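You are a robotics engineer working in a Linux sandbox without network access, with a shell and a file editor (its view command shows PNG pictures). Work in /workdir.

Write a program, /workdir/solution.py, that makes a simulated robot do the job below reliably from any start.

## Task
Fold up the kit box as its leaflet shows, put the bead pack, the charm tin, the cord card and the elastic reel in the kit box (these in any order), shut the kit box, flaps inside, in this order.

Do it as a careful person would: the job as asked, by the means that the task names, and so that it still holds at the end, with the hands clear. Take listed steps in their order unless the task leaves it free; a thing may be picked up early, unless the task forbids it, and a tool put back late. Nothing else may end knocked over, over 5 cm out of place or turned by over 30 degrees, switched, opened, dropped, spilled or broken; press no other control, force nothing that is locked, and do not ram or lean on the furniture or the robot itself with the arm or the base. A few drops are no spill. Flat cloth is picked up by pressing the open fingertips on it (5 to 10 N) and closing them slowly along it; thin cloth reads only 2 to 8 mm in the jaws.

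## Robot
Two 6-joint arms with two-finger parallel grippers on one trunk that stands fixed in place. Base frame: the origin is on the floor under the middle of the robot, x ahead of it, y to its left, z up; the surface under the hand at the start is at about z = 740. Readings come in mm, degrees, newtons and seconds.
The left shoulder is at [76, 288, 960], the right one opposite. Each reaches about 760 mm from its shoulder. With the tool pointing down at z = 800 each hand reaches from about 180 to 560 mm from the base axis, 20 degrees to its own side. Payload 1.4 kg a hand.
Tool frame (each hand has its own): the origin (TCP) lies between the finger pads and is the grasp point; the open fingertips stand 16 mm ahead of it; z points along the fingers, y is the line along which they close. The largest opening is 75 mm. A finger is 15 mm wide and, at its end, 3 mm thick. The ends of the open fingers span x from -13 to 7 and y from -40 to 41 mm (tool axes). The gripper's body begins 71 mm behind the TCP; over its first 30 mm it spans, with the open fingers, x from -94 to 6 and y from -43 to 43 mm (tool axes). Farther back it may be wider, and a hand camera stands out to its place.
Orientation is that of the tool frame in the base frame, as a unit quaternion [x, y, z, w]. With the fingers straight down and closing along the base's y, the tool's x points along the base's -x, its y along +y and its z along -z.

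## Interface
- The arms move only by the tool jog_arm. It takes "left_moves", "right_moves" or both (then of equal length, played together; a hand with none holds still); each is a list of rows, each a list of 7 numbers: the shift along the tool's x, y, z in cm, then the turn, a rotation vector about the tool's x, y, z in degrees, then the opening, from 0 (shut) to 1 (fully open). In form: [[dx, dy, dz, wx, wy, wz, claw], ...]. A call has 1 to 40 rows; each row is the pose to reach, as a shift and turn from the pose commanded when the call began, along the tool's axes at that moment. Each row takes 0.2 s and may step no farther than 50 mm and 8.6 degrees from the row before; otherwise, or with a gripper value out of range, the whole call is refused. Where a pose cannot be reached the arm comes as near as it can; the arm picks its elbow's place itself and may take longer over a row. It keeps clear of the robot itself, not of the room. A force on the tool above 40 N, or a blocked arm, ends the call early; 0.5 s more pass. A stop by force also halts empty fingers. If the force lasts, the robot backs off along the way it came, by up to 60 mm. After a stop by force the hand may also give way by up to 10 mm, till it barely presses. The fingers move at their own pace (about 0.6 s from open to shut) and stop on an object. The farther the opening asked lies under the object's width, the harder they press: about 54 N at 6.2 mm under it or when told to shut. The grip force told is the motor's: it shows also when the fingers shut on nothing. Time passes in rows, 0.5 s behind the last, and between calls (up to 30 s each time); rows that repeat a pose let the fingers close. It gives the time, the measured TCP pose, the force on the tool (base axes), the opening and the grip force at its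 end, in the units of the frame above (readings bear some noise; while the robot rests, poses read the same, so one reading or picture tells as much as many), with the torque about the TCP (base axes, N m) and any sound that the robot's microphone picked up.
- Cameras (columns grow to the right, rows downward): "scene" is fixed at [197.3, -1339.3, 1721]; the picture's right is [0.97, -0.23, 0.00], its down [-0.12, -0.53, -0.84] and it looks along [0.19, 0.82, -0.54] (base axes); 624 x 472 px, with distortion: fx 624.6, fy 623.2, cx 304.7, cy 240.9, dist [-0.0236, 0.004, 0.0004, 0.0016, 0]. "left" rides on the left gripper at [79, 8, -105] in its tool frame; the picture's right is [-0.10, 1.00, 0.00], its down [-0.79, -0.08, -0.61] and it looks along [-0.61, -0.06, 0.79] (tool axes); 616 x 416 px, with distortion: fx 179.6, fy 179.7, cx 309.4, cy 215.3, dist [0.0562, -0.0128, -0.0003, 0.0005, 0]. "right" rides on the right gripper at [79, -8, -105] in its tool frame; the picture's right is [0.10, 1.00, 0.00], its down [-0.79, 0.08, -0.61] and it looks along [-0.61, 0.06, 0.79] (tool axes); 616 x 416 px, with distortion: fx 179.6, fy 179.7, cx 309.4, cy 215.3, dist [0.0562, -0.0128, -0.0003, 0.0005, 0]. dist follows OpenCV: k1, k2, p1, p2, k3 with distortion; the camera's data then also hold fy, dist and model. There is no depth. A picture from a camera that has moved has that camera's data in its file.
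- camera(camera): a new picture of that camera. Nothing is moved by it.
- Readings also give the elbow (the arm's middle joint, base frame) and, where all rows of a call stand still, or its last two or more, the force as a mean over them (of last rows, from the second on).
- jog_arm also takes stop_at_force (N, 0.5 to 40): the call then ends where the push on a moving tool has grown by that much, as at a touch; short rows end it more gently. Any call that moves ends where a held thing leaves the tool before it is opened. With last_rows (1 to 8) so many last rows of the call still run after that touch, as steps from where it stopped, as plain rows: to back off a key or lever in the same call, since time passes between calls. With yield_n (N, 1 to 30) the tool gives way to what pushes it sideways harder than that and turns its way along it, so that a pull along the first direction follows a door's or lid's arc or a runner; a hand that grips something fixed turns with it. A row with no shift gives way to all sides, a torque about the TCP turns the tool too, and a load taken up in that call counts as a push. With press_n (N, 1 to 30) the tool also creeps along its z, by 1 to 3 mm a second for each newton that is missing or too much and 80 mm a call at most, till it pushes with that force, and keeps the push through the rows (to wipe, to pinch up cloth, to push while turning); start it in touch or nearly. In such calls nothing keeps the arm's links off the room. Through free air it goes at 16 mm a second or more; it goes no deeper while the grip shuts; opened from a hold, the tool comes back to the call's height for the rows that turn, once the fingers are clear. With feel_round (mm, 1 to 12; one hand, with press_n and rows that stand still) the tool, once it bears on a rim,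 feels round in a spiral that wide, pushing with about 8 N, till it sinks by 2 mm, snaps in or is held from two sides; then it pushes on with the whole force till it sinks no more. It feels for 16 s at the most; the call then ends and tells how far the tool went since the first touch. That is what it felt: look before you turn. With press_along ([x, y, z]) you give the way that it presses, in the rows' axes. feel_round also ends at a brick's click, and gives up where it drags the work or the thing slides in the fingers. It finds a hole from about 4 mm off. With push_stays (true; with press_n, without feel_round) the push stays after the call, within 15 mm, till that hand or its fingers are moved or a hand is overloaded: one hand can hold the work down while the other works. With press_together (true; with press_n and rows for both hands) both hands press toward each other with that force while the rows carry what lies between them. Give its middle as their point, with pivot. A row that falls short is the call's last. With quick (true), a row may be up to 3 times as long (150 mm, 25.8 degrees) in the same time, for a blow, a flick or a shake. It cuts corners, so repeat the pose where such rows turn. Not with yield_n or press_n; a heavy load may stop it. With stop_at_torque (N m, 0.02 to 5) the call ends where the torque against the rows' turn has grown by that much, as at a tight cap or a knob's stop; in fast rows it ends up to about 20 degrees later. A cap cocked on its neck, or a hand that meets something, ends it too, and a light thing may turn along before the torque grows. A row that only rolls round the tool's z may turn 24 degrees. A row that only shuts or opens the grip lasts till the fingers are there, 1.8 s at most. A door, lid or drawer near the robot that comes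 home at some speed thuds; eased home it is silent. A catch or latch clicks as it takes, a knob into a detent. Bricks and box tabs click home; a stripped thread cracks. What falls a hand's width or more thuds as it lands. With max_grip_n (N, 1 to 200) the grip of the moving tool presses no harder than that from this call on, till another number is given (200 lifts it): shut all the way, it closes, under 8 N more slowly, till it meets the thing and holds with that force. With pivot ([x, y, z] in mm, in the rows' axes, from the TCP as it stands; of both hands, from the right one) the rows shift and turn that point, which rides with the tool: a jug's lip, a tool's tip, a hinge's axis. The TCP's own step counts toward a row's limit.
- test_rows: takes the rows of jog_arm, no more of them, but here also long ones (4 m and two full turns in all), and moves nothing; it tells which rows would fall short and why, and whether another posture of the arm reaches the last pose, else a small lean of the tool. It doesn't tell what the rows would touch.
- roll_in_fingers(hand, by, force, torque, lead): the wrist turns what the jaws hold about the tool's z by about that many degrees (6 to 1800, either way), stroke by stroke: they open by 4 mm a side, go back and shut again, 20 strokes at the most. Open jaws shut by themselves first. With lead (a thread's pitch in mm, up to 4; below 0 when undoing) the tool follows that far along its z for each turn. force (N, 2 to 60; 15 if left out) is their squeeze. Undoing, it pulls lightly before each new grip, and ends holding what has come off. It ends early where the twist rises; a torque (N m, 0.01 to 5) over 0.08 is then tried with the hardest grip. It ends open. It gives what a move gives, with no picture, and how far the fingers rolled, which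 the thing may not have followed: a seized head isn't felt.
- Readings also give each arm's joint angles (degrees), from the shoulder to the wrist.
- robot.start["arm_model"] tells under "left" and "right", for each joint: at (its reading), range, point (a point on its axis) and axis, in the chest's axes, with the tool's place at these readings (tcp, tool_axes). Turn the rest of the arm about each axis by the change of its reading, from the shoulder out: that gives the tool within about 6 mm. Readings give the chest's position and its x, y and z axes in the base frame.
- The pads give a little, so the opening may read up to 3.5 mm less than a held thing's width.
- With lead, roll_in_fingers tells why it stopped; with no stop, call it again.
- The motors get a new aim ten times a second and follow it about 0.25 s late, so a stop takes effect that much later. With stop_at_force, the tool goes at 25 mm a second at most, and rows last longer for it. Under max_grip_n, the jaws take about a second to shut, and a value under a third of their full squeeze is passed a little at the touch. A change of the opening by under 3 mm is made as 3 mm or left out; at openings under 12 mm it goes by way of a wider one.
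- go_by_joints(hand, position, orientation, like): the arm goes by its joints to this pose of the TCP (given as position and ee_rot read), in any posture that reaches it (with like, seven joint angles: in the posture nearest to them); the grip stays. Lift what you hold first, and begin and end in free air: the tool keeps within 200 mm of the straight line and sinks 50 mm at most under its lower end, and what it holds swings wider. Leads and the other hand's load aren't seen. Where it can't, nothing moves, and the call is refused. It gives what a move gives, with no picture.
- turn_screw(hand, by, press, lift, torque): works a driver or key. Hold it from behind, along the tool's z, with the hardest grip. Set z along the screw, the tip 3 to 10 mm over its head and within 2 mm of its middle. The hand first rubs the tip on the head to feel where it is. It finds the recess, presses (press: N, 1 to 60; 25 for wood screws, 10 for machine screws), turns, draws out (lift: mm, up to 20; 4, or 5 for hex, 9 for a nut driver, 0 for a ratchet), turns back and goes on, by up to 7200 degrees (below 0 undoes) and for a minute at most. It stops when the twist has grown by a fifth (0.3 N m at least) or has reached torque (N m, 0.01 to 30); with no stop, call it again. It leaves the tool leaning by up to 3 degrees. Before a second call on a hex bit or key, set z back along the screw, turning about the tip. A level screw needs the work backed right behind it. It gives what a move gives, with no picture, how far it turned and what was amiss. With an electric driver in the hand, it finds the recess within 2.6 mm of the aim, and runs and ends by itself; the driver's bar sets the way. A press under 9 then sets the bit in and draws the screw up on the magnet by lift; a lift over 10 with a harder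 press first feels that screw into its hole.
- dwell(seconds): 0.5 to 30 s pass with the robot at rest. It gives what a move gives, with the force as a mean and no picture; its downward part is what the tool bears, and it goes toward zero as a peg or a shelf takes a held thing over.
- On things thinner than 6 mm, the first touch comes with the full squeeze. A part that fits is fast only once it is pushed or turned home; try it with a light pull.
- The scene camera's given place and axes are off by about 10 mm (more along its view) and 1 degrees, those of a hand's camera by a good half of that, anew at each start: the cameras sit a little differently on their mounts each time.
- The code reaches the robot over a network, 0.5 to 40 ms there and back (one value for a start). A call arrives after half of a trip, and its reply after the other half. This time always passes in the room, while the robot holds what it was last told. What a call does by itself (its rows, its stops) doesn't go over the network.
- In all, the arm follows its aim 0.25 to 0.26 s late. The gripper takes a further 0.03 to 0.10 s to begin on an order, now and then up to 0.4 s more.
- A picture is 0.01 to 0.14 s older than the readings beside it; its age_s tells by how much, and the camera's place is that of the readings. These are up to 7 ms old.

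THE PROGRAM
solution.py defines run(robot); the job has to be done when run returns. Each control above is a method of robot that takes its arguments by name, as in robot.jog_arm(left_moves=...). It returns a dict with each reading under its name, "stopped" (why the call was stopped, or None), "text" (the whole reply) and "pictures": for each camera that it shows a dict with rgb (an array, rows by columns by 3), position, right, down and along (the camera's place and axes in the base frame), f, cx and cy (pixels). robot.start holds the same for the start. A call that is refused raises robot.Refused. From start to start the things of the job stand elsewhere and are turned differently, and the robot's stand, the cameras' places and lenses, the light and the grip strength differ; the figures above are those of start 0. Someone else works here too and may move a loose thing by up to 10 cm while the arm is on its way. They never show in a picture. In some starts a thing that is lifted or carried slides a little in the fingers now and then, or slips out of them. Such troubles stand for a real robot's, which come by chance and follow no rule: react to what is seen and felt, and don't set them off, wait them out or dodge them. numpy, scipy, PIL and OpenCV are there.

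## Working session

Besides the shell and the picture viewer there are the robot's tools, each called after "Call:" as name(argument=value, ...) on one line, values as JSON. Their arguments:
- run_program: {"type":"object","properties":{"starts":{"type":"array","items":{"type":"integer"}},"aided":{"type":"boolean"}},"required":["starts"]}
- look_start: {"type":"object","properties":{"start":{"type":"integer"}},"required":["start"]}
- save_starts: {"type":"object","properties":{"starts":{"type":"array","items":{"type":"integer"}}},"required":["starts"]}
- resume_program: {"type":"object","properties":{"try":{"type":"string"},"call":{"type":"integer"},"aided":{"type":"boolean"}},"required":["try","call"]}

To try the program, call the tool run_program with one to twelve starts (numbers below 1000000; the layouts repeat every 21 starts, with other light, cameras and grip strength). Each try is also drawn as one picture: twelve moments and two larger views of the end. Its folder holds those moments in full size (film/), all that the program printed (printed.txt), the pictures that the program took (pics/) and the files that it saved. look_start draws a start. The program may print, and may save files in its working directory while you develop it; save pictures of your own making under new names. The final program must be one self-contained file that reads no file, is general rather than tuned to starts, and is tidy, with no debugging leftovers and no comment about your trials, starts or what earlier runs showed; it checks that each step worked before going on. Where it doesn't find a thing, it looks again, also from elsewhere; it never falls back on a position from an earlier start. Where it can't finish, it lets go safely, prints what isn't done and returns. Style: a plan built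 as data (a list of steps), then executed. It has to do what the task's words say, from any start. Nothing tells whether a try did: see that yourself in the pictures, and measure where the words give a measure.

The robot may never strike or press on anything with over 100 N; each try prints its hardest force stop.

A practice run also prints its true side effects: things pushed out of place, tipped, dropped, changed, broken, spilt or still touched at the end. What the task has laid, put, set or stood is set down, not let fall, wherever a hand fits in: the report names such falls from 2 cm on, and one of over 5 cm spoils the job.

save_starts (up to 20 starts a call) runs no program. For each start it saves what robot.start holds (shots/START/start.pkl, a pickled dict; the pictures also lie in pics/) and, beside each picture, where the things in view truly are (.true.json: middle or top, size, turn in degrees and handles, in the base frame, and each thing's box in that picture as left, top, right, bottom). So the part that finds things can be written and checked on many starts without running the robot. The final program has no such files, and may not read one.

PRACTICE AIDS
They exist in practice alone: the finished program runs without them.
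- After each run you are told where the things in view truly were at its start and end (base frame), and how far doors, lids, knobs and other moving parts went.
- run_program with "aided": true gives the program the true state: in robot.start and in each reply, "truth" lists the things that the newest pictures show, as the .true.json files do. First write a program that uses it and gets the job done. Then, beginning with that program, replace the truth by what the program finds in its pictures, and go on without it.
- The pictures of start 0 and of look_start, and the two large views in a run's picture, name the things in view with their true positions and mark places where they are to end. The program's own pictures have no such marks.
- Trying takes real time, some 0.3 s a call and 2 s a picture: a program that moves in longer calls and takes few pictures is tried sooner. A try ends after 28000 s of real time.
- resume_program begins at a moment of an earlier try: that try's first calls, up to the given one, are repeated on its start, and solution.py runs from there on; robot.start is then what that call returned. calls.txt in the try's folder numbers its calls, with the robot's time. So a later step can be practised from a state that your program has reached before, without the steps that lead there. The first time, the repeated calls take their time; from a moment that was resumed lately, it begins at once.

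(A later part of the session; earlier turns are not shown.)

```bash
cd /workdir && cat src/a_geometry.py src/b_card.py src/d_motion.py
```

```text
"""Fold up the kit box, put the four goods into it and shut it.

Lengths are in mm, angles in degrees and forces in N.  The box frame has its
origin on the table under the middle of the box's floor, x toward its right
side, y toward its lid and z up.  The job is the list PLAN at the end.
"""
import itertools
from dataclasses import dataclass, field
from functools import partial

import cv2
import numpy as np
from scipy import ndimage, optimize, sparse
from scipy.spatial import cKDTree
from scipy.spatial.transform import Rotation

HANDS = ("left", "right")
OTHER = {"left": "right", "right": "left"}
SIGN = {"left": -1.0, "right": 1.0}
TABLE = 740.0
X, Y, Z = np.eye(3)


class Failed(Exception):
    """A step did not have its effect."""


# ---------------------------------------------------------------- geometry

def cos(angle):
    return np.cos(np.radians(angle))


def sin(angle):
    return np.sin(np.radians(angle))


def bearing(x, y):
    return np.degrees(np.arctan2(y, x))


def wrap(angle):
    return (angle + 180.0) % 360.0 - 180.0


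def norm(v):
    return np.linalg.norm(v, axis=-1)


def unit(v):
    v = np.asarray(v, float)
    return v / np.maximum(norm(v), 1e-9)[..., None]


def turn(axis, angle):
    """The rotation by an angle about a unit axis."""
    (x, y, z), angle = axis, np.asarray(angle)[..., None, None]
    skew = np.array([[0, -z, y], [z, 0, -x], [-y, x, 0]], float)
    return np.eye(3) + sin(angle) * skew + (1 - cos(angle)) * (skew @ skew)


def rotation_vector(R):
    return np.degrees(Rotation.from_matrix(R).as_rotvec())


def pose(R=np.eye(3), p=(0, 0, 0)):
    T = np.eye(4)
    T[:3, :3], T[:3, 3] = R, p
    return T


def shift(x=0.0, y=0.0, z=0.0):
    return pose(p=(x, y, z))


def inverse(T):
    return pose(T[:3, :3].T, -T[:3, :3].T @ T[:3, 3])


def apply(T, points):
    return np.asarray(points, float) @ T[:3, :3].T + T[:3, 3]


def about(point, axis, angle):
    """The turn about an axis through a point."""
    R = turn(axis, angle)
    return pose(R, point - R @ point)


def blend(A, B, share):
    step = rotation_vector(A[:3, :3].T @ B[:3, :3])
    return pose(A[:3, :3] @ turn(unit(step), share * norm(step)),
                A[:3, 3] + share * (B[:3, 3] - A[:3, 3]))


def steps_between(A, B, mm, degrees):
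    """How many steps of at most that size lead from one pose to another."""
    D = inverse(A) @ B
    return max(1, int(np.ceil(max(norm(D[:3, 3]) / mm, norm(rotation_vector(D[:3, :3])) / degrees))))


def on_table(places):
    """The frames at places (x, y, yaw) on the table."""
    places = np.asarray(places, float)
    T = np.zeros(places.shape[:-1] + (4, 4))
    T[..., 0, 0] = T[..., 1, 1] = cos(places[..., 2])
    T[..., 1, 0] = sin(places[..., 2])
    T[..., 0, 1] = -T[..., 1, 0]
    T[..., :2, 3] = places[..., :2]
    T[..., 2, 2:] = 1.0, TABLE
    T[..., 3, 3] = 1.0
    return T


def grid(*ranges):
    return np.stack(np.meshgrid(*ranges, indexing="ij"), -1).reshape(-1, len(ranges)).astype(float)


# ---------------------------------------------------------------- the arms

SHOULDER = {"left": np.array([60.0, 300.0, 960.0]), "right": np.array([60.0, -300.0, 960.0])}
SHOULDER_LINK, UPPER_ARM, FOREARM, FOREARM_BEND, WRIST_LINK = 20.0, 264.0, 252.2, 13.76, 74.0
WRIST_TO_TCP = np.array([44.0, 0.0, 166.3])
LIMITS = np.array([[-148, 173], [-88, 118], [2, 175], [-88, 88], [2, 178], [-118, 118]], float)
APEX = np.array([6.5, 0.0, 15.5])       # the point of the shut fingers, in the tool frame
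OPENING = 75.0


def arm_chain(hand, q):
    """The tool's axes and origin, and a point on each joint's axis with that axis."""
    s, q = SIGN[hand], np.moveaxis(q, -1, 0)
    swing = turn(Z, s * q[0])
    shoulder = SHOULDER[hand] + SHOULDER_LINK * swing[..., 0]
    elbow = shoulder + UPPER_ARM * (swing @ turn(Y, q[1]))[..., 2]
    knuckle = elbow + FOREARM * (swing @ turn(Y, q[1] + q[2] - FOREARM_BEND))[..., 2]
    pitched = swing @ turn(Y, q[1] + q[2] + q[3])
    wrist = knuckle + WRIST_LINK * pitched[..., 2]
    R = pitched @ turn(X, s * (q[4] - 90)) @ turn(Z, s * q[5])
    points = np.stack([shoulder - SHOULDER_LINK * swing[..., 0], shoulder, elbow, knuckle, wrist, wrist], -2)
    axes = np.stack([s * swing[..., 2], *[swing[..., 1]] * 3, s * pitched[..., 0], s * R[..., 2]], -2)
    return R, wrist + R @ WRIST_TO_TCP, points, axes


def tool_at(hand, q):
    return pose(*arm_chain(hand, q)[:2])


def joints_for(hand, T):
    """The joint angles for tool poses; out of reach, the elbow's comes out overstretched."""
    s, R = SIGN[hand], T[..., :3, :3]
    w = T[..., :3, 3] - R @ WRIST_TO_TCP - SHOULDER[hand]
    heading = bearing(w[..., 0], w[..., 1])
    c, n = cos(heading)[..., None], sin(heading)[..., None]
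    ahead, aside = c * R[..., 0, :] + n * R[..., 1, :], c * R[..., 1, :] - n * R[..., 0, :]
    yaw = -np.degrees(np.arcsin(np.clip(aside[..., 2], -1, 1)))
    pitch = bearing(R[..., 2, 2], ahead[..., 2]) % 360
    roll = bearing(aside[..., 1], aside[..., 0])
    out = np.hypot(w[..., 0], w[..., 1]) - SHOULDER_LINK - WRIST_LINK * sin(pitch)
    up = w[..., 2] - WRIST_LINK * cos(pitch)
    span = np.hypot(out, up)
    cosine = (span ** 2 - UPPER_ARM ** 2 - FOREARM ** 2) / (2 * UPPER_ARM * FOREARM)
    bend = np.degrees(np.arccos(np.clip(cosine, -1, 1)))
    lift = bearing(up, out) - bearing(UPPER_ARM + FOREARM * cos(bend), FOREARM * sin(bend))
    elbow = bend + FOREARM_BEND - np.maximum(span - UPPER_ARM - FOREARM, 0)
    return np.stack([s * heading, lift, elbow, pitch - lift - elbow, 90 + s * yaw, s * roll], -1)


def joint_slack(q):
    """How far the joints stay from their limits and the elbow from being straight."""
    slack = np.minimum(q - LIMITS[:, 0], LIMITS[:, 1] - q).min(-1)
    return np.minimum(slack, 0.6 * (q[..., 2] - FOREARM_BEND - 18))


def hand_balls(hand):
    """Spheres (x, y, z, radius) in the tool frame that cover a gripper and its camera."""
    body = [(x, y, -86, 22) for x in (-76, -44, -12) for y in (-25, 25)]
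    neck = [(-44, 0, z, 33) for z in (-120, -145)] + [(-44, 0, -166, 40)]
    camera = [(80, -8 * SIGN[hand], -116, 24), (45, 0, -125, 10), (15, 0, -125, 10)]
    fingers = [(-20, 0, -50, 22), (-50, 0, -58, 20), (-8, 0, -18, 14)]
    return np.array(body + neck + camera + fingers, float)


BALLS = {hand: hand_balls(hand) for hand in HANDS}


def hands_apart(left, right):
    """The gap between the two hands at these tool poses."""
    a, b = apply(left, BALLS["left"][:, :3]), apply(right, BALLS["right"][:, :3])
    return (norm(a[:, None] - b) - BALLS["left"][:, 3, None] - BALLS["right"][:, 3]).min()


BULK = np.array([84, 50, 56, 56, 70, 30, 62, 24], "f4")     # the room that is kept round the points of `links`


def links(hand, q):
    """The elbow, points along the forearm, the wrist and its motor, the gripper and its camera."""
    R, origin, centres, axes = arm_chain(hand, q)
    forearm = np.linspace((1, 0), (0, 1), 4) @ centres[..., 2:4, :]
    wrist = centres[..., 4:5, :] - [[0], [70 * SIGN[hand]]] * axes[..., 4:5, :]
    gripper = origin[..., None, :] + np.array([(-44, 0, -100), (80, 0, -116)]) @ R.swapaxes(-1, -2)
    return np.concatenate([forearm, wrist, gripper], -2).astype("f4")


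def arms_apart(one, other):
    """The gap between two arms' links, but for that between their hands."""
    apart = norm(one[..., None, :] - other[..., None, :, :]) - BULK[:, None] - BULK
    apart[..., -2:, -2:] = np.inf
    return apart.min((-1, -2))


def attitude(toward, lean, pitch=0.0, side=1):
    """A downward tool whose jaws close along the bearing `toward` and which leans that way.

    The camera sits to the left of that bearing (side 1) or to its right (-1),
    and the hand also pitches toward the camera.
    """
    upright = np.column_stack([side * Y, side * X, -Z])
    return turn(Z, toward) @ turn(Y, lean) @ upright @ turn(Y, -pitch)


def facing(camera, pitch=0.0):
    """A downward tool with its camera toward a bearing."""
    return attitude(camera - 90, 0.0, pitch)


def reach(point, R, across=0.0):
    """The tool pose that brings the fingers' point, or one beside it along the jaws, to a point."""
    return pose(R, np.asarray(point, float) - R @ (APEX + across * Y))


def tip_of(T):
    return apply(T, APEX)


# ---------------------------------------------------------------- the box's card

HALF_CARD = 1.5


@dataclass
class Panel:
    """A convex piece of the flat blank; it folds up about a crease through `hinge`."""
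    parent: str
    hinge: tuple
    outward: tuple
    corners: np.ndarray

    def __post_init__(self):
        self.hinge = np.array([*self.hinge, HALF_CARD], float)
        self.outward = np.array([*self.outward, 0], float)
        self.axis = np.cross(self.outward, Z)
        self.corners = np.array(self.corners, float)
        self.width = ((self.corners - self.hinge[:2]) @ self.outward[:2]).max()
        edges = np.roll(self.corners, -1, 0) - self.corners
        self.normals = unit(edges[:, ::-1] * (1, -1))
        self.bounds = (self.normals * self.corners).sum(1)

    def covers(self, points):
        return (points[..., :2] @ self.normals.T <= self.bounds).all(-1)


def make_panels():
    def both(half):
        return half + [(-x, y) for x, y in half[::-1]]

    panels = {
        "floor": Panel(None, (0, 0), (0, 1), both([(96.5, -64), (96.5, 64)])),
        "front wall": Panel("floor", (0, -64), (0, -1), both([(96.5, -107), (96.5, -64)])),
        "wall top": Panel("front wall", (0, -107), (0, -1), both([(93.5, -114), (93.5, -107)])),
        "inner wall": Panel("wall top", (0, -114), (0, -1), both([(90.9, -154.8), (93.5, -114)])),
        "back wall": Panel("floor", (0, 64), (0, 1), both([(96, 64), (96, 107)])),
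        "lid": Panel("back wall", (0, 107), (0, 1), both([(92, 107), (92, 225)])),
        "flap": Panel("lid", (0, 225), (0, 1), both([(86.9, 225), (74.5, 260)])),
    }
    side = [(96.5, -61), (139.6, -61), (139.6, 61), (96.5, 61)]
    front_ear = [(99, -116.3), (127.8, -116.3), (137.8, -96.2), (137.8, -61), (99, -61)]
    back_ear = [(99, 61), (137.4, 61), (137.4, 93.7), (127, 113.8), (99, 113.8)]
    wing = [(92, 114), (99.2, 116.6), (113.4, 129.9), (126.1, 152.9), (126.1, 206.2), (92, 218.7)]
    for hand, s in SIGN.items():
        for name, parent, (x, y), outward, corners in (
                ("side", "floor", (96.5, 0), (s, 0), side),
                ("front ear", f"{hand} side", (118, -61), (0, -1), front_ear),
                ("back ear", f"{hand} side", (118, 61), (0, 1), back_ear),
                ("wing", "lid", (92, 180), (s, 0), wing)):
            mirrored = (np.array(corners) * (s, 1))[::int(s)]
            panels[f"{hand} {name}"] = Panel(parent, (s * x, y), outward, mirrored)
    return panels


PANELS = make_panels()
NAMES = list(PANELS)
CREASES = NAMES[1:]


def lineage(name):
    """A panel and those that it hangs on."""
    return [name] + lineage(PANELS[name].parent) if name else []


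MOVED_BY = np.array([[crease in lineage(name) for crease in CREASES] for name in NAMES])


def hung_on(creases):
    """Which panels move with any of these creases."""
    return MOVED_BY[:, [CREASES.index(name) for name in creases]].any(1)


def fold(angles):
    """Each panel's place in the box frame, as a motion from where it lies in the flat blank."""
    places = {"floor": np.eye(4)}
    for name in CREASES:
        panel = PANELS[name]
        places[name] = places[panel.parent] @ about(panel.hinge, panel.axis, angles.get(name, 0.0))
    return places


def rim_samples(spacing=4.0):
    """Points round the panels: their panel, place, outward normal and whether the card is cut there."""
    owners, points, normals = [], [], []
    for index, panel in enumerate(PANELS.values()):
        for a, b, normal in zip(panel.corners, np.roll(panel.corners, -1, 0), panel.normals):
            for along in np.arange(3.0, norm(b - a) - 2.5, spacing):
                point = a + along * unit(b - a)
                if not (point[1] < -150 and 32 < abs(point[0]) < 74):       # the tabs
                    owners.append(index)
                    points.append([*point, HALF_CARD])
                    normals.append([*normal, 0.0])
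    owners, points, normals = np.array(owners), np.array(points), np.array(normals)
    creased = np.any([panel.covers(points + 0.5 * normals) for panel in PANELS.values()], axis=0)
    return owners, points + HALF_CARD * normals * creased[:, None], normals, ~creased


def face_samples(spacing=12.0):
    """Points within the panels, with their panel."""
    points = grid(np.arange(-132, 133, spacing), np.arange(-150, 256, spacing), [HALF_CARD])
    owners = np.full(len(points), -1)
    for index, panel in enumerate(PANELS.values()):
        owners[(points[:, :2] @ panel.normals.T <= panel.bounds - 3).all(1)] = index
    return owners[owners >= 0], points[owners >= 0]


RIM_OWNER, RIM_POINT, RIM_NORMAL, RIM_CUT = rim_samples()
FACE_OWNER, FACE_POINT = face_samples()


def carried(places, owners, points):
    """Points of the flat blank, moved with their panels."""
    return np.einsum("nij,nj->ni", places[owners, :3, :3], points) + places[owners, :3, 3]


def first_card(places, eye, rays):
    """How many times its length each ray from the eye goes till it meets the card."""
    nearest = np.full(len(rays), np.inf)
    for panel, place in zip(PANELS.values(), places):
        start, way = apply(inverse(place), eye), rays @ place[:3, :3]
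        face = HALF_CARD + np.sign(start[2] - HALF_CARD) * HALF_CARD
        far = (face - start[2]) / np.where(abs(way[:, 2]) < 1e-9, 1e-9, way[:, 2])
        hit = (far > 0) & (far < nearest) & panel.covers(start + far[:, None] * way)
        nearest[hit] = far[hit]
    return nearest


# ---------------------------------------------------------------- moving the soft arms

FRICTION = np.array([0.22, 0.8, 0.55, 0.45, 0.5, 0.35])     # how far each joint trails its command
STIFFNESS = np.array([80.0, 80.0, 80.0, 10.0, 10.0, 10.0])  # N m per radian
FLEX = np.array([0.14, 0.11, 0.11, 0.02, 0.03, 0.03])       # the links give so much more, unseen by the readings
MOST_LEAD = (105.0, 13.3)                                   # mm, degrees; farther off its command, an arm is blocked
JAW_STEP = 3.5                                              # the least by which the opening can be changed
USABLE = np.maximum(LIMITS + (1, -1), [[-180]] * 2 + [[FOREARM_BEND + 18]] + [[-180]] * 3).T
PARKS = grid((0, -20, -40, -60), [8], [101], [62], [90], [0])   # joint angles ever farther out of the other arm's way


def give(hand, q, push):
    """How far the motors give under the push of the tip, and how far that moves the tip and turns the tool."""
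    R, origin, centres, axes = arm_chain(hand, q)
    levers = np.cross(axes, (origin + R @ APEX)[..., None, :] - centres)
    radians = (levers @ push[..., None])[..., 0] / 1000 / STIFFNESS
    moved, turned = ((radians[..., None] * rates).sum(-2) for rates in (levers, axes))
    return np.degrees(radians), moved, np.degrees(turned)


def strain(hand, q, push):
    """A push as a share of the most that the arm can exert."""
    return np.maximum(*(norm(lead) / most for lead, most in zip(give(hand, q, push)[1:], MOST_LEAD)))


@dataclass
class Arm:
    sent: np.ndarray        # the pose that the robot was last told
    target: np.ndarray      # the joint readings that are wanted
    gap: float
    sliding: np.ndarray = field(default_factory=lambda: np.zeros(6))    # which way each joint last went
    push: np.ndarray = field(default_factory=lambda: np.zeros(3))       # the force that the tip exerts
    lead: np.ndarray = field(default_factory=lambda: np.zeros(6))       # how far the motors give under it
    most: float = np.inf    # the push that has proved bearable in this posture
    overloads: int = 0


class Arms:
    """Moves both tools to true poses, given in a working frame, and lets their tips push."""

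    def __init__(self, robot, tracker):
        self.robot, self.tracker, self.reply = robot, tracker, robot.start
        self.frame, self.heard = np.eye(4), ""
        poses = {hand: read_tool(self.reply, hand) for hand in HANDS}
        self.arm = {hand: Arm(T, joints_for(hand, T), OPENING) for hand, T in poses.items()}

    def joints(self, hand):
        """The joint readings, less what the links give under the load."""
        arm, read = self.arm[hand], joints_for(hand, read_tool(self.reply, hand))
        return read - FLEX * (arm.target + (1 + FLEX) * arm.lead - read)

    def gap(self, hand):
        return self.reply[f"{hand}_finger_gap"]

    def laden(self, hand):
        """Whether the fingers are told to shut and something thicker than card keeps them open."""
        return self.arm[hand].gap == 0 and self.gap(hand) > 20

    def pose(self, hand):
        return inverse(self.frame) @ self.tracker.tool(hand, self.joints(hand))

    def aim(self, hand):
        return inverse(self.frame) @ self.tracker.tool(hand, self.arm[hand].target)

    def tip(self, hand):
        return tip_of(self.pose(hand))

    def push(self, hand):
        return self.frame[:3, :3].T @ self.arm[hand].push

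    def compliance(self, hand):
        """How far the tip moves per newton along each axis."""
        axes = self.frame[:3, :3]
        return give(hand, self.arm[hand].target, axes.T)[1] @ axes

    def joints_near(self, hand, poses):
        """The joint readings for poses in the base frame; where a joint is at its end, the attitude gives way."""
        def miss(q, T):
            got = self.tracker.tool(hand, q)
            return np.r_[tip_of(got) - tip_of(T), 0.4 * rotation_vector(T[:3, :3].T @ got[:3, :3])]

        exact = self.tracker.joints(hand, np.array(poses))
        route = np.clip(exact, *USABLE)
        for k in np.flatnonzero((route != exact).any(1)):
            fit = optimize.least_squares(miss, route[k], bounds=USABLE, args=(poses[k],), ftol=1e-3)
            if norm(fit.fun[:3]) > 6:
                raise Failed(f"the {hand} hand cannot reach")
            route[k] = fit.x
        return route

    def go(self, paths, push=None, gap=None, mm=30.0, degrees=6.0, hold=0, **options):
        """Take hands through poses together; hands that are not named keep their pose and push."""
        paths = {h: list(path) if isinstance(path, list) else [path] for h, path in paths.items()}
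        count = max(map(len, paths.values()))
        paths = {h: [self.aim(h)] + path + path[-1:] * (count - len(path)) for h, path in paths.items()}
        rows = {h: [] for h in paths}
        for k in range(count):
            n = max(steps_between(path[k], path[k + 1], mm, degrees) for path in paths.values())
            for h, path in paths.items():
                rows[h] += [self.frame @ blend(path[k], path[k + 1], (i + 1) / n) for i in range(n)]
        self.run({h: self.joints_near(h, poses) for h, poses in rows.items()}, push, gap, hold, **options)

    def run(self, routes, push=None, gap=None, hold=0, gradually=False, **options):
        """Follow rows of joint angles, leading each joint by its friction and by the load it is to bear."""
        commands = {}
        for hand, route in routes.items():
            arm, commands[hand] = self.arm[hand], []
            wanted = self.frame[:3, :3] @ (push or {}).get(hand, np.zeros(3))
            before, arm.gap = arm.gap, float(np.clip((gap or {}).get(hand, arm.gap), 0, OPENING))
            for i, q in enumerate(list(route) + [route[-1]] * hold):
                arm.push = wanted if i or len(route) + hold == 1 else (arm.push + wanted) / 2
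                arm.push = arm.push / max(strain(hand, q, arm.push), norm(arm.push) / arm.most, 1.0)
                lead = give(hand, q, arm.push)[0]
                arm.sliding = np.clip(arm.sliding + 4 * (q - arm.target) + (lead - arm.lead), -1, 1)
                arm.target, arm.lead = q, lead
                command = q + arm.sliding * FRICTION + (1 + FLEX) * lead
                command[2] = max(command[2], FOREARM_BEND + 4)
                to_go = gradually * max(1 - (i + 1) / len(route), 0) * (before - arm.gap)
                commands[hand].append((tool_at(hand, np.clip(command, *(LIMITS + (0.5, -0.5)).T)),
                                       arm.gap + JAW_STEP * int(to_go / JAW_STEP)))
        self.send([dict(zip(commands, row)) for row in zip(*commands.values())], options)

    def send(self, todo, options):
        """Jog through commanded poses and openings, in calls and steps of the size that the robot takes."""
        def jog(hand, T, gap):
            D = inverse(self.arm[hand].sent) @ T
            return [*map(float, D[:3, 3] / 10), *map(float, rotation_vector(D[:3, :3])), gap / OPENING]

        while todo:
            rows, last = [], {h: self.arm[h].sent for h in todo[0]}
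            for row in todo:
                n = max(steps_between(last[h], T, 48, 8.4) for h, (T, _) in row.items())
                rows += [{h: (blend(last[h], T, (i + 1) / n), gap) for h, (T, gap) in row.items()} for i in range(n)]
                last = {h: T for h, (T, _) in row.items()}
            batch, todo = rows[:40], rows[40:]
            moves = {f"{hand}_moves": [jog(hand, *row[hand]) for row in batch] for hand in last}
            try:
                self.reply = self.robot.jog_arm(**moves, **options)
            except self.robot.Refused as refusal:
                self.halt(refusal)
            text, stopped = self.reply["text"], self.reply["stopped"]
            self.heard += "".join(line for line in text.splitlines() if line.startswith("heard"))
            if stopped and "row" in stopped and ("left the tool" in stopped or self.overloaded(stopped)):
                done = int(stopped.split("row ")[1].split()[0])
                resting = {h: (arm.sent, arm.gap) for h, arm in self.arm.items()}
                todo = [{**resting, **row} for row in batch[min(done, len(batch) - 1):] + todo]
                if hand := self.overloaded(stopped):
                    todo = self.push_less(hand, todo)
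                self.get_in_step()
            elif stopped or "out of reach" in text:
                self.halt(stopped or "a pose was out of reach")
            else:
                for hand, (T, _) in batch[-1].items():
                    self.arm[hand].sent = T

    def overloaded(self, stopped):
        """The hand, if any, that was stopped by its own push on the card and may go on more gently."""
        return next((hand for hand, arm in self.arm.items() if f"({hand} hand)" in stopped and norm(arm.push) > 4
                     and arm.overloads < 2 and "left the tool" not in stopped and "other arm" not in stopped), None)

    def push_less(self, hand, rows):
        """Commanded rows with a fifth less of a hand's push."""
        arm = self.arm[hand]
        rows = [{**row, hand: (tool_at(hand, joints_for(hand, row[hand][0]) - 0.2 * arm.lead), row[hand][1])}
                for row in rows]
        arm.push, arm.lead, arm.most, arm.overloads = 0.8 * arm.push, 0.8 * arm.lead, 0.8 * norm(arm.push), arm.overloads + 1
        return rows

    def halt(self, reason):
        self.get_in_step()
        self.arm = {hand: Arm(arm.sent, joints_for(hand, arm.sent), arm.gap if self.laden(hand) else self.gap(hand))
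                    for hand, arm in self.arm.items()}
        raise Failed(reason)

    def get_in_step(self):
        """After a stop the robot's command is known only roughly; a move by the joints sets it anew."""
        for hand in HANDS:
            self.arm[hand].sent = read_tool(self.reply, hand)
            try:
                self.reply = self.robot.go_by_joints(
                    hand=hand, position=list(self.reply[f"{hand}_position"]),
                    orientation=list(self.reply[f"{hand}_ee_rot"]), like=list(self.reply[f"{hand}_joint angles"]))
            except self.robot.Refused as refusal:
                print(f"the {hand} arm is out of step: {refusal}")

    def rise(self, *hands, height=110.0, gap=None):
        """Lift hands straight up from where they are till their tips are that high over the table."""
        paths = {}
        for hand in hands:
            T = self.pose(hand)
            lift = TABLE + height - apply(self.frame, tip_of(T))[2]
            if lift > 1:
                self.arm[hand].target = self.joints(hand)
                paths[hand] = shift(z=lift) @ T
        if paths:
            self.go(paths, gap=gap)

    def swing(self, stops):
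        """Poses through stops in joint angles, along which no tip sinks under its way's ends."""
        rows = {h: [] for h in stops}
        for k in range(len(next(iter(stops.values()))) - 1):
            n = max(int((abs(q[k + 1] - q[k]) / [5, 5, 6, 7, 7, 8]).max()) + 1 for q in stops.values())
            for hand, q in stops.items():
                low = min(tip_of(self.tracker.tool(hand, end))[2] for end in q[k:k + 2])
                for share in np.arange(1, n + 1) / n:
                    T = self.tracker.tool(hand, q[k] + share * (q[k + 1] - q[k]))
                    rows[hand].append(shift(z=max(0.0, low - tip_of(T)[2])) @ T)
        return rows

    def travel(self, goals, gap=None):
        """Swing raised hands to far poses (None parks one), round each other if need be."""
        ends = {h: self.joints_near(h, [self.frame @ T])[0] for h, T in goals.items() if T is not None}
        aside, ways = dict.fromkeys(HANDS, PARKS[0]), []
        for hand in goals.keys() - ends.keys():
            room = arms_apart(links(hand, PARKS), links(OTHER[hand], ends[OTHER[hand]]))
            ends[hand] = aside[hand] = PARKS[np.minimum(room, 90).argmax()]
        for detour in ((), *[(h,) for h in goals], tuple(goals)):
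            stops = {}
            for hand, end in ends.items():
                now = self.arm[hand].target
                via = [np.r_[aside[hand][:5], q[5]] for q in (now, end)] if hand in detour else [now, now]
                stops[hand] = [now, *via[:2 * bool(detour)], end]
            poses = self.swing(stops)
            routes = {hand: self.joints_near(hand, poses[hand]) for hand in poses}
            ways.append((self.clearance(routes), routes))
            if ways[-1][0] > 25:
                break
        for hand in goals:
            self.arm[hand].most, self.arm[hand].overloads = np.inf, 0
        self.run(max(ways, key=lambda way: way[0])[1], gap=gap, hold=1)

    def clearance(self, routes):
        """How near the arms come to each other along routes of joint angles."""
        left, right = np.broadcast_arrays(*(routes.get(hand, self.arm[hand].target) for hand in HANDS))
        hands = [hands_apart(self.tracker.tool("left", a), self.tracker.tool("right", b)) for a, b in zip(left, right)]
        return min(*hands, 10 + arms_apart(links("left", left), links("right", right)).min())

    def wait(self, seconds):
        self.reply = self.robot.dwell(seconds=seconds)

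    def picture(self, hand):
        lens = self.robot.camera(camera=hand)["pictures"][hand]
        flex = joints_for(hand, read_tool(self.reply, hand)) - self.joints(hand)
        return Picture(hand, lens, joints_for(hand, read_camera(lens) @ inverse(self.tracker.mounts[hand])) - flex,
                       self.gap(hand))
```

```bash
cd /workdir && cat src/h_job.py src/g_strokes.py
```

```text
# ---------------------------------------------------------------- what the steps share

SURVEY = [      # for each hand: where its tip is, and its attitude
    {"left": ((380, 230, 900), (90, 10, 0, 1)), "right": ((360, -170, 900), (-90, 10, 0, -1))},
    {"left": ((470, 190, 850), (90, 35, 15, 1)), "right": ((440, -40, 860), (-90, 35, 15, -1))},
    {"left": ((400, 200, 860), (170, 15, 10, -1)), "right": ((430, -120, 850), (-170, 15, 10, 1))},
    {"left": ((430, 170, 860), (50, 10, 20, 1)), "right": ((400, -130, 880), (-50, 25, 15, -1))},
]


class Job:
    """The robot, what it knows of the scene, and the skills that several steps use."""

    def __init__(self, robot):
        self.tracker = Tracker(robot.start)
        self.arms = Arms(robot, self.tracker)
        self.table = self.planner = None

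    # -- looking

    def survey(self):
        """Look round from several poses: find the box, the arms' errors, the mat and the goods."""
        arms, tracker = self.arms, self.tracker
        pictures = [arms.picture(hand) for hand in HANDS]
        for views in SURVEY:
            pictures += self.view(views)
        for picture in pictures:
            tracker.use_fingertips(picture)
        tracker.expect_place((450, 100, 0))
        if not self.search(pictures, 192, 180):
            raise Failed("the blank is not to be seen")
        self.table = Table(tracker, pictures)
        self.planner = Planner(tracker, self.table)
        for name in GOODS:
            self.spot(name, pictures)

    def view(self, views):
        """Pictures from poses in the base frame; fingers that are empty open."""
        self.arms.rise(*HANDS, height=self.headroom())
        lift = shift(z=max(0.0, self.headroom() - 110))
        self.arms.travel({hand: inverse(self.arms.frame) @ lift @ reach(point, attitude(*way))
                          for hand, (point, way) in views.items()},
                         gap={hand: OPENING for hand in views if not self.arms.laden(hand)})
        return [self.arms.picture(hand) for hand in views]

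    def take_in(self, pictures, place, mm, unknown=(), roughly=False):
        """Fit the box, believed near a place, to pictures; unless most of them fit, nothing is kept."""
        tracker, fits = self.tracker, []
        before = tracker.x.copy(), tracker.P.copy()
        tracker.expect_place(place, mm, mm / 2)
        for picture in pictures:
            tracker.move_on(picture)
            begin = next(tracker.candidates([picture], 48, 16)) if roughly else None
            fits.append(tracker.update(picture, unknown, begin))
        if np.mean(fits) < (0.7 if len(fits) > 2 else 0.5):
            tracker.x, tracker.P = before
            return False
        self.arms.frame = on_table(tracker.place)
        return True

    def search(self, pictures, mm, degrees, unknown=()):
        places = self.tracker.candidates(pictures[:2], mm, degrees)
        return any(self.take_in(pictures, place, 30, unknown, roughly=True) for place in places)

    def look(self, *hands, mm=4.0, unknown=(), settles=lambda pictures: True):
        """Find the box from where the hands are.  If that does not settle it, look from elsewhere and come back."""
        arms, found = self.arms, False
        poses = {hand: arms.frame @ arms.aim(hand) for hand in HANDS}
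        gaps = {hand: arm.gap for hand, arm in arms.arm.items()}
        for views in [None, *SURVEY]:
            pictures = self.view(views) if views else [arms.picture(hand) for hand in hands]
            if self.take_in(pictures, self.tracker.place, mm, unknown) or self.search(pictures, 128, 48, unknown):
                found = True
                if settles(pictures):
                    break
        if not found:
            raise Failed("the box is not to be seen")
        if views:
            poses = {hand: inverse(arms.frame) @ T for hand, T in poses.items()}
            arms.travel({hand: self.clear_above(T) for hand, T in poses.items()}, gap=gaps)

    def look_again(self, *hands):
        """Make sure that the box has stayed under the hands."""
        place = self.tracker.place
        self.look(*hands)
        if norm((self.tracker.place - place) * (1, 1, 3)) > 30:
            raise Failed("the box is not where it was")

    def measure(self, ranges, mm=4.0):
        """Look how some creases stand, given the angles to try for each, till one choice clearly fits best."""
        trials = grid(*ranges.values())
        scores = np.zeros(len(trials))

        def settles(pictures):
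            scores[:] += sum(self.tracker.agreement(picture, ranges, trials) for picture in pictures)
            best = trials[scores.argmax()]
            self.tracker.expect_angles(dict(zip(ranges, best)), 3.0)
            return (scores[abs(trials - best).max(1) > 11] < scores.max() - 1.5).all()

        self.look(*HANDS, mm=mm, unknown=ranges, settles=settles)
        return self.tracker.angles

    def review(self, ranges):
        """Raise the hands and see how things stand."""
        self.arms.rise(*HANDS, height=self.headroom())
        return self.measure(ranges) if ranges else self.look(*HANDS)

    def spot(self, name, pictures, near=None, higher=0.0):
        """Look for a good in pictures, near a place or all over the mat, and note where it is."""
        table = self.table
        low, high = (table.low, table.high) if near is None else (near[:2] - 60, near[:2] + 60)
        foot = BOARD.height if near is None else table.foot(near)
        place = find_good(self.tracker, pictures, GOODS[name], low, high, foot + higher)
        if place is not None:
            table.goods[name] = place
        return place is not None

    # -- moving

    def headroom(self):
        return max(card_points(self.tracker.angles)[:, 2].max() + 55, 95.0)

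    def clear_above(self, T):
        """A pose, raised till it clears the box."""
        return shift(z=max(self.headroom() - tip_of(T)[2], 0.0)) @ T

    def approach(self, goals, gap=None):
        """Bring hands over poses, with shut fingers unless told, and look at the box from there."""
        self.arms.rise(*HANDS, height=self.headroom())
        self.arms.travel({hand: self.clear_above(goals[hand]) if hand in goals else None for hand in HANDS},
                         gap={**dict.fromkeys(goals, 0.0), **(gap or {})})
        self.look_again(*goals)

    def hold(self, holder, force):
        """Press the card onto the table."""
        self.arms.go({holder.hand: holder.stroke(10.0)})
        self.arms.go({holder.hand: holder.stroke()}, {holder.hand: -1.5 * Z}, mm=5)
        for share in (0.6, 1.0):
            self.arms.go({holder.hand: holder.stroke()}, {holder.hand: -share * force * Z}, hold=1)

    def grip(self, hand, T, name):
        """Shut the fingers on a panel."""
        self.arms.go({hand: T}, gap={hand: 0.0}, hold=4, max_grip_n=200)
        if not 0.6 < self.arms.gap(hand) < 6:
            raise Failed(f"the {name} is not between the fingers")

    def braced(self, hand, path, push, **options):
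        """Take a hand through poses with a push, while the other one, which holds the box, bears half of it."""
        arms, other = self.arms, OTHER[hand]
        counter = np.r_[-0.5 * push[:2], arms.push(other)[2]]
        arms.go({hand: path, other: arms.aim(other)}, push={hand: push, other: counter}, **options)

    def follow(self, hand, stroke, contact, force, begin, end, gap=None, between=None, step=13.0):
        """Push along a stroke, the harder the more the hand lags; gives how far it got.

        For each stage of the stroke, `contact` tells the point that is pushed and which way, and `force` how hard.
        """
        arms, at, stalls, extra, aside = self.arms, begin, 0, 0.0, 0.0
        for _ in range(30):
            aim = min(at + step, end)
            point, way = contact(aim)
            way = unit(way + contact(at)[1])
            across = unit(np.cross(way, np.cross(contact(at + 30)[1], contact(at - 30)[1])))
            self.braced(hand, stroke(aim), (force(aim) + extra) * way + aside * across,
                        gap=gap and {hand: gap(aim)}, mm=6, gradually=True)
            if between:
                between()
            got = apply(arms.pose(hand) @ inverse(stroke(aim)), point)
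            stages = np.arange(at - 20, aim + 25)
            reached = stages[np.argmin([norm(contact(stage)[0] - got) for stage in stages])]
            stalls = stalls + 1 if reached < at + step / 4 and extra >= 6 else 0
            soft = arms.compliance(hand)
            extra = np.clip(extra + 1.1 * (point - got) @ way / (way @ soft @ way) + 0.2, -2, 6)
            aside = np.clip(aside + 0.45 * (contact(reached)[0] - got) @ across / (across @ soft @ across), -3, 3)
            at = reached
            if at > end - 4 or stalls > 1:
                break
        return at

    def steer(self, goals, times=1):
        """Move to poses against whatever resists, by adding to the pushes what is missing."""
        arms = self.arms
        pushes = {hand: arms.push(hand) for hand in goals}
        for _ in range(times):
            for hand, T in goals.items():
                lag = tip_of(arms.aim(hand)) - arms.tip(hand)
                pushes[hand] = np.clip(pushes[hand] + lag * (0.3, 0.9, 0.9) / np.diag(arms.compliance(hand)), -14, 14)
            arms.go(goals, push=pushes, mm=5, hold=1)

    def ease(self, *hands):
        """Take the load off hands where they are."""
        self.arms.go({hand: self.arms.pose(hand) for hand in hands})

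    def let_go(self):
        """Open the fingers that may hold something, and raise both hands clear."""
        arms = self.arms
        wider = {hand: np.interp(arms.gap(hand), [0.5, 1, 6, 10], [0, 16, 22, 40]) + arms.gap(hand) for hand in HANDS}
        arms.go({hand: arms.pose(hand) for hand in HANDS}, gap=wider, hold=3, max_grip_n=200)
        arms.rise(*HANDS, height=self.headroom())
        arms.get_in_step()

    # -- sliding the box to where a step can be done

    def pinch(self, grip):
        """Take a side between the fingers, which sets it upright."""
        arms, hand, side = self.arms, grip.hand, f"{grip.stroke.args[0]} side"
        out = np.clip(25 * cos(self.tracker.angles[side]), 0, 15)
        arms.go({hand: [shift(z=35) @ grip.stroke(out), grip.stroke(out)]}, mm=20)
        self.grip(hand, grip.stroke(), side)
        self.tracker.expect_angles({side: 88})

    def carry(self, grip, path):
        arms, hand = self.arms, grip.hand
        self.approach({hand: grip.stroke()}, gap={hand: 48})
        self.pinch(grip)
        arms.go({hand: list(inverse(arms.frame) @ on_table(path[1:]) @ shift(z=2) @ grip.stroke())}, mm=18, degrees=5)
        arms.frame = on_table(path[-1])
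        arms.go({hand: grip.stroke()})
        arms.go({hand: grip.stroke()}, gap={hand: 24}, hold=2)

    def drag(self, team, path, force=7.0):
        arms = self.arms
        self.approach({part.hand: part.stroke() for part in team})
        arms.go({part.hand: part.stroke(10.0) for part in team})
        arms.go({part.hand: part.stroke() for part in team}, push=dict.fromkeys(HANDS, -force * Z), mm=5)
        frames = inverse(arms.frame) @ on_table(path)
        for k in range(0, len(path) - 1, 2):
            paths = {part.hand: list(frames[k:k + 3] @ part.stroke()) for part in team}
            ways = {hand: tip_of(poses[-1]) - tip_of(poses[0]) for hand, poses in paths.items()}
            pushes = {hand: force * (0.55 * way / max(norm(way), 12) - Z) for hand, way in ways.items()}
            arms.go({hand: poses[1:] for hand, poses in paths.items()}, push=pushes, mm=10, degrees=4)
        arms.go({hand: arms.pose(hand) for hand in HANDS}, push=dict.fromkeys(HANDS, -2 * Z))

    def make_ready(self, steps):
        """Choose the team for the first of these steps, after sliding the box to a better place if need be."""
        planner, tracker = self.planner, self.tracker
        for _ in range(7):
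            team, margin = planner.choose(steps[0].teams(self))
            if margin >= ENOUGH:
                return team
            standing = tracker.angles["left side"] > 55
            grips = side_grips() if standing else flat_grips()
            path = planner.route(grips, (step.teams(self) for step in steps))
            if len(path) < 2:
                break
            grip, path = planner.leg(grips, path)
            if standing:
                self.carry(*grip, path)
            else:
                self.drag(grip, path)
            tracker.expect_place(path[-1])
            self.arms.rise(*HANDS, height=self.headroom())
            self.look(*(part.hand for part in grip), mm=15)
        team, margin = planner.choose(steps[0].teams(self))
        if margin < -2:
            raise Failed("there is no place at which the hands can do it")
        return team


# ---------------------------------------------------------------- the hands' poses, in the box frame

OUTWARD = {"left": 180.0, "right": 0.0}     # the bearing of each hand's own side of the box


def pressing(point, toward, lean, pitch, side, height=0.0):
    """Shut fingers over a point of the flat card."""
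    return reach([*point, HALF_CARD + height], attitude(toward, lean, pitch, side))


def holders(hand, points, toward):
    ways = (toward, toward + 40, toward - 40)
    return parts(hand, pressing, [()], points, ways, (32, 18), (10, 32), (1, -1), push=-8.5 * Z)


def radial(name, angle):
    return cos(angle) * PANELS[name].outward + sin(angle) * Z


def astride(name, along, pitch, side, inside, roll, gap):
    """Jaws across a crease: one finger stands on the card that far inside it, and the hand rolls about that finger."""
    panel = PANELS[name]
    foot = panel.hinge + along * panel.axis - inside * panel.outward + HALF_CARD * Z
    return reach(foot, attitude(bearing(*panel.outward[:2]), -roll, pitch, side), -side * gap / 2)


def at_back_ear(hand, roll, pitch, angle, radius=39.0):
    """Shut fingers behind a back ear.

    At first they are low and lean away from its top edge: pushed high up, the side would lean in and jam the ear.
    """
    s, height = SIGN[hand], np.interp(angle, [25, 90], [13, 30])
    camera = 270 - s * np.interp(angle, [0, 150], [roll, 0])
    lean = np.interp(angle, [50, 140], [27 - 0.14 * roll + 0.6 * pitch, 15])
    point = np.array([s * (96.5 + 0.1 * height - radius * sin(angle)), 61 + radius * cos(angle), height])
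    R = turn(Y, s * lean) @ facing(camera, pitch)
    return reach(point + APEX[0] * R[:, 0], R)


def on_front_ear(hand, begin, pitch, angle):
    """Fingers astride a front ear, with the camera toward its crease from the angle `begin` on."""
    s = SIGN[hand]
    point = (s * (100 - 36 * sin(angle)), -61 - 36 * cos(angle), 27)
    return reach(point, facing(90 - s * max(angle, begin), pitch))


def on_side(hand, camera, along, pitch, out=0.0):
    """Fingers astride a side that stands."""
    return reach((SIGN[hand] * (96.5 + out), along, 19), facing(camera, pitch))


def front_contact(along, stage):
    """Where and which way to push the inner wall: up to stage 90 the front rises, then it rolls in."""
    wall, top = min(stage, 90), np.interp(stage, [90, 115, 195, 270], [90, 104, 180, 171])
    ahead = partial(radial, "front wall")
    way, radius = ahead(stage + 90), np.interp(stage, [10, 70, 100], [24, 30, 33])
    point = (along, -64, HALF_CARD) + 43 * ahead(wall) + 7 * ahead(min(stage, top)) + radius * ahead(stage)
    return point - np.interp(wall, [10, 55], [15, 3]) * way, way


def front_force(stage):
    return np.interp(stage, [100, 120, 190, 215], [2.5, 5, 5, 8])


def front_lean(stage):
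    return np.interp(stage, [50, 90, 135, 180, 225], [50, 35, 30, 15, 0])


def front_gap(stage):
    """The opening that keeps the outer finger behind the front wall while the inner one rolls."""
    return np.interp(stage, [40, 85, 150, 180, 210, 250], [0, 44, 50, 43, 39, 22]) * (stage > 52)


def at_front(side, along, pitch, stage):
    R = turn(Y, side * pitch * np.clip((stage - 50) / 80, 0, 1)) @ attitude(270, front_lean(stage), 0, side)
    return reach(front_contact(along, stage)[0] + 2.5 * R[:, 0], R, -side * (front_gap(stage) / 2 + HALF_CARD))


def round_front(side, along, pitch, stage, wall=90.0, spare=0.0):
    """Jaws round a curled front, and their opening: one fingertip is behind the wall, one on the inner wall."""
    def outer(angle):
        return (along, -64, HALF_CARD) + 28 * radial("front wall", angle) - 2 * radial("front wall", angle + 90)

    span = front_contact(along, stage)[0] - outer(90)
    gap = min(norm(span) + spare, OPENING)
    R = turn(Y, side * pitch) @ attitude(270, np.clip(bearing(*span[1:]), 0, 48), 0, side)
    return reach(outer(wall), R, side * gap / 2), gap


def on_flap(pitch, side, slope, flap=52.0, out=0.0):
    """Fingers astride the flap while the lid is lifted to a slope, which bends mostly the back wall's crease."""
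    lid, flap = np.interp(slope, [0, 22, 100], [0, 10, 15]), flap - np.interp(slope, [50, 85], [0, 12])
    place = fold({"back wall": slope - lid, "lid": lid, "flap": flap})["flap"]
    return reach(apply(place, (0, 241 + out, HALF_CARD)), attitude(90, 90 - slope - flap, pitch, side))


def on_lid(pitch, side, wall, lid, radius, lean, off=0.0):
    """Shut fingers on the lid's outer face, or off it, while the back wall and the lid stand at these angles."""
    point = apply(fold({"back wall": wall, "lid": lid})["lid"], (0, 107 + radius, -off))
    return reach(point, attitude(90, lean, pitch, side))


def before_box(pitch, side, y, z, lean):
    """Shut fingers that lean away from the box's front."""
    return reach((0, y, z), attitude(270, lean, pitch, side))


def grasp(camera, pitch, point=(0, 0), foot=0.0):
    """Fingers round a good that stands at a point."""
    offset = (9 * sin(pitch - 21) - 5) * np.array([cos(camera), sin(camera)])
    return reach([*(point - offset), foot + 3.5], facing(camera, pitch))


def side_grips():
    """Ways to slide the box by its left side without touching the ears."""
    ears = card_points({"left side": 90, "left front ear": 90, "left back ear": 90}, ["left side"])
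    grips = parts("left", on_side, [()], ["left"], (270, 90), (10, -15), (10, -15, 30), gap=48)
    return [(part,) for part in clear_of(ears, grips, 11)]


def flat_grips():
    """Ways to slide the flat blank under two fingertips, pressed on its ears or wings."""
    spots = [np.array([s * x, y]) for s in (-1, 1) for x, y in ((118, -86), (118, 86), (108, 178))]
    teams = []
    for toward in range(0, 360, 45):
        lefts, rights = ([parts(hand, pressing, [()], [spot], [way], [12], [24], [side])[0] for spot in spots]
                         for hand, way, side in (("left", toward, 1), ("right", toward + 180, -1)))
        teams += [(lefts[i], rights[j]) for i, j in itertools.permutations(range(len(spots)), 2)
                  if (spots[i] - spots[j]) @ (cos(toward), sin(toward)) > 130]
    return teams
```

```bash
cd /workdir && ls runs/079_start140 runs/079_start141 && cat dev/w.sh && grep -n "== \|FAIL\|lid stands\|: " runs/079_start140/log.txt | cut -c1-170 | tail -60
```

```text
runs/079_start140:
calls.txt
film
film.png
leads.pkl
log.txt
pics
printed.txt
solution.py
state.pkl

runs/079_start141:
calls.txt
film
film.png
leads.pkl
log.txt
pics
printed.txt
solution.py
state.pkl
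#!/bin/bash
# w.sh RUN START FROM TO [width]: log between two calls, holder left out
awk -v a=$3 -v b=$4 '/^[0-9]/{n=$1+0} n>b{exit} n>=a&&!/get_in_st/' $(printf "/workdir/runs/%03d_start%s/log.txt" $1 $2) | sed -E 's/ [LR]\([^)]*\)e\([^)]*\)F\([^)]*\)g2G[456].//; s/-0([,)])/0\1/g; s/ p[0-9]+\// /; s/ roll\/follow/ f/' | cut -c1-${5:-140} | head -70
10:== 0 fold up the left side @14 14s real 60s
64:== 1 fold up the right side @67 104s real 504s
131:== 2 fold in the left back ear @131 199s real 932s
149:== 3 fold in the left front ear @148 218s real 1009s
166:== 4 fold in the right back ear @164 247s real 1106s
183:== 5 fold in the right front ear @180 269s real 1182s
200:== 6 raise and lock the front wall @196 297s real 1285s
251:246 draw_in/squeeze L(99,16,22)e(0,4,3)F(0,3,-11)g2G59 R(-43,-67,6)e(-8,-14,1)F(0,0,-4)g32 lead[5](0,4,-2,2,1,1;34;4) lead[5](1,4,-2,1,1,1;24;3) iw=101 !! stopped in 
254:   FAILED stopped in row 2 (right hand): the force on the tool passed its limit at 40 N (the readings are from after the stop); the commanded pose is now the measured
280:275 draw_in/squeeze L(99,27,23)e(1,0,4)F(0,0,-12)g2G59 R(4,-67,4)e(-6,-14,-1)F(0,0,-4)g28 lead[5](1,5,-2,3,1,0;37;5) lead[5](1,4,-2,2,1,1;28;3) !! stopped in row 2 (r
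283:   FAILED stopped in row 2 (right hand): the force on the tool passed its limit at 40 N (the readings are from after the stop); the commanded pose is now the measured
311:307 draw_in/squeeze L(99,14,25)e(4,-2,6)F(0,0,-12)g2G59 R(-23,-66,5)e(-8,-13,0)F(0,0,-4)g28 lead[5](1,4,-1,1,1,0;37;5) lead[5](1,3,-1,1,1,1;26;3) !! stopped in row 2 
314:   FAILED stopped in row 2 (right hand): the force on the tool passed its limit at 40 N (the readings are from after the stop); the commanded pose is now the measured
330:325 draw_in/squeeze L(97,28,21)e(-2,1,2)F(0,0,-12)g2G59 R(3,-63,4)e(-7,-2,-2)g8G58 box(-2,0,1;0;t0) !! heard: click, click
342:== 7 fold up the flap @337 512s real 2288s
373:== 8 fold up the left wing @366 548s real 2490s
408:== 9 fold up the right wing @400 603s real 2750s
454:== 10 raise the lid @444 675s real 3087s
493:== 11 put the bead pack in the box @483 742s real 3508s
514:== 12 put the cord card in the box @501 767s real 3624s
536:== 13 put the charm tin in the box @520 792s real 3741s
558:== 14 put the elastic reel in the box @539 817s real 3861s
583:== 15 shut the box @558 842s real 3963s
613:588 p2155/steer L(7,13,90)e(7,7,26)F(-2,-5,-14) R(-1,-53,51)e(-1,-2,-0)F(0,4,2) lead[2](0,-1,-1,-6,-2,2;39;8) lead[2](1,-1,-1,-8,-3,2;48;10) flap=116 rbe=103 box(1,-7
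643:   FAILED the lid stands open
702:   FAILED the lid stands open
769:728 p2150/steer L(5,11,99)e(5,3,31)F(-2,-5,-14) R(-2,-71,42)e(-2,-21,-9)F(0,5,5) lead[2](2,-2,-3,-9,-7,3;86;17) lead[2](2,-2,-3,-11,-7,3;95;19) lbe=91 lid=43 flap=92 
797:   FAILED the lid stands open
846:   FAILED the lid stands open
847:   FAILED 4 tries did not do it
852:== end @802 1135s real 5593s {'LS': 88.8, 'lbe': 89.1, 'lfe': 89.9, 'lw': 78.7, 'bw': 48.9, 'fw': 89.3, 'wt': 84.5, 'iw': 94.5, 'lid': 23.3, 'flap': 73.4, 'rw': 98.1,
```

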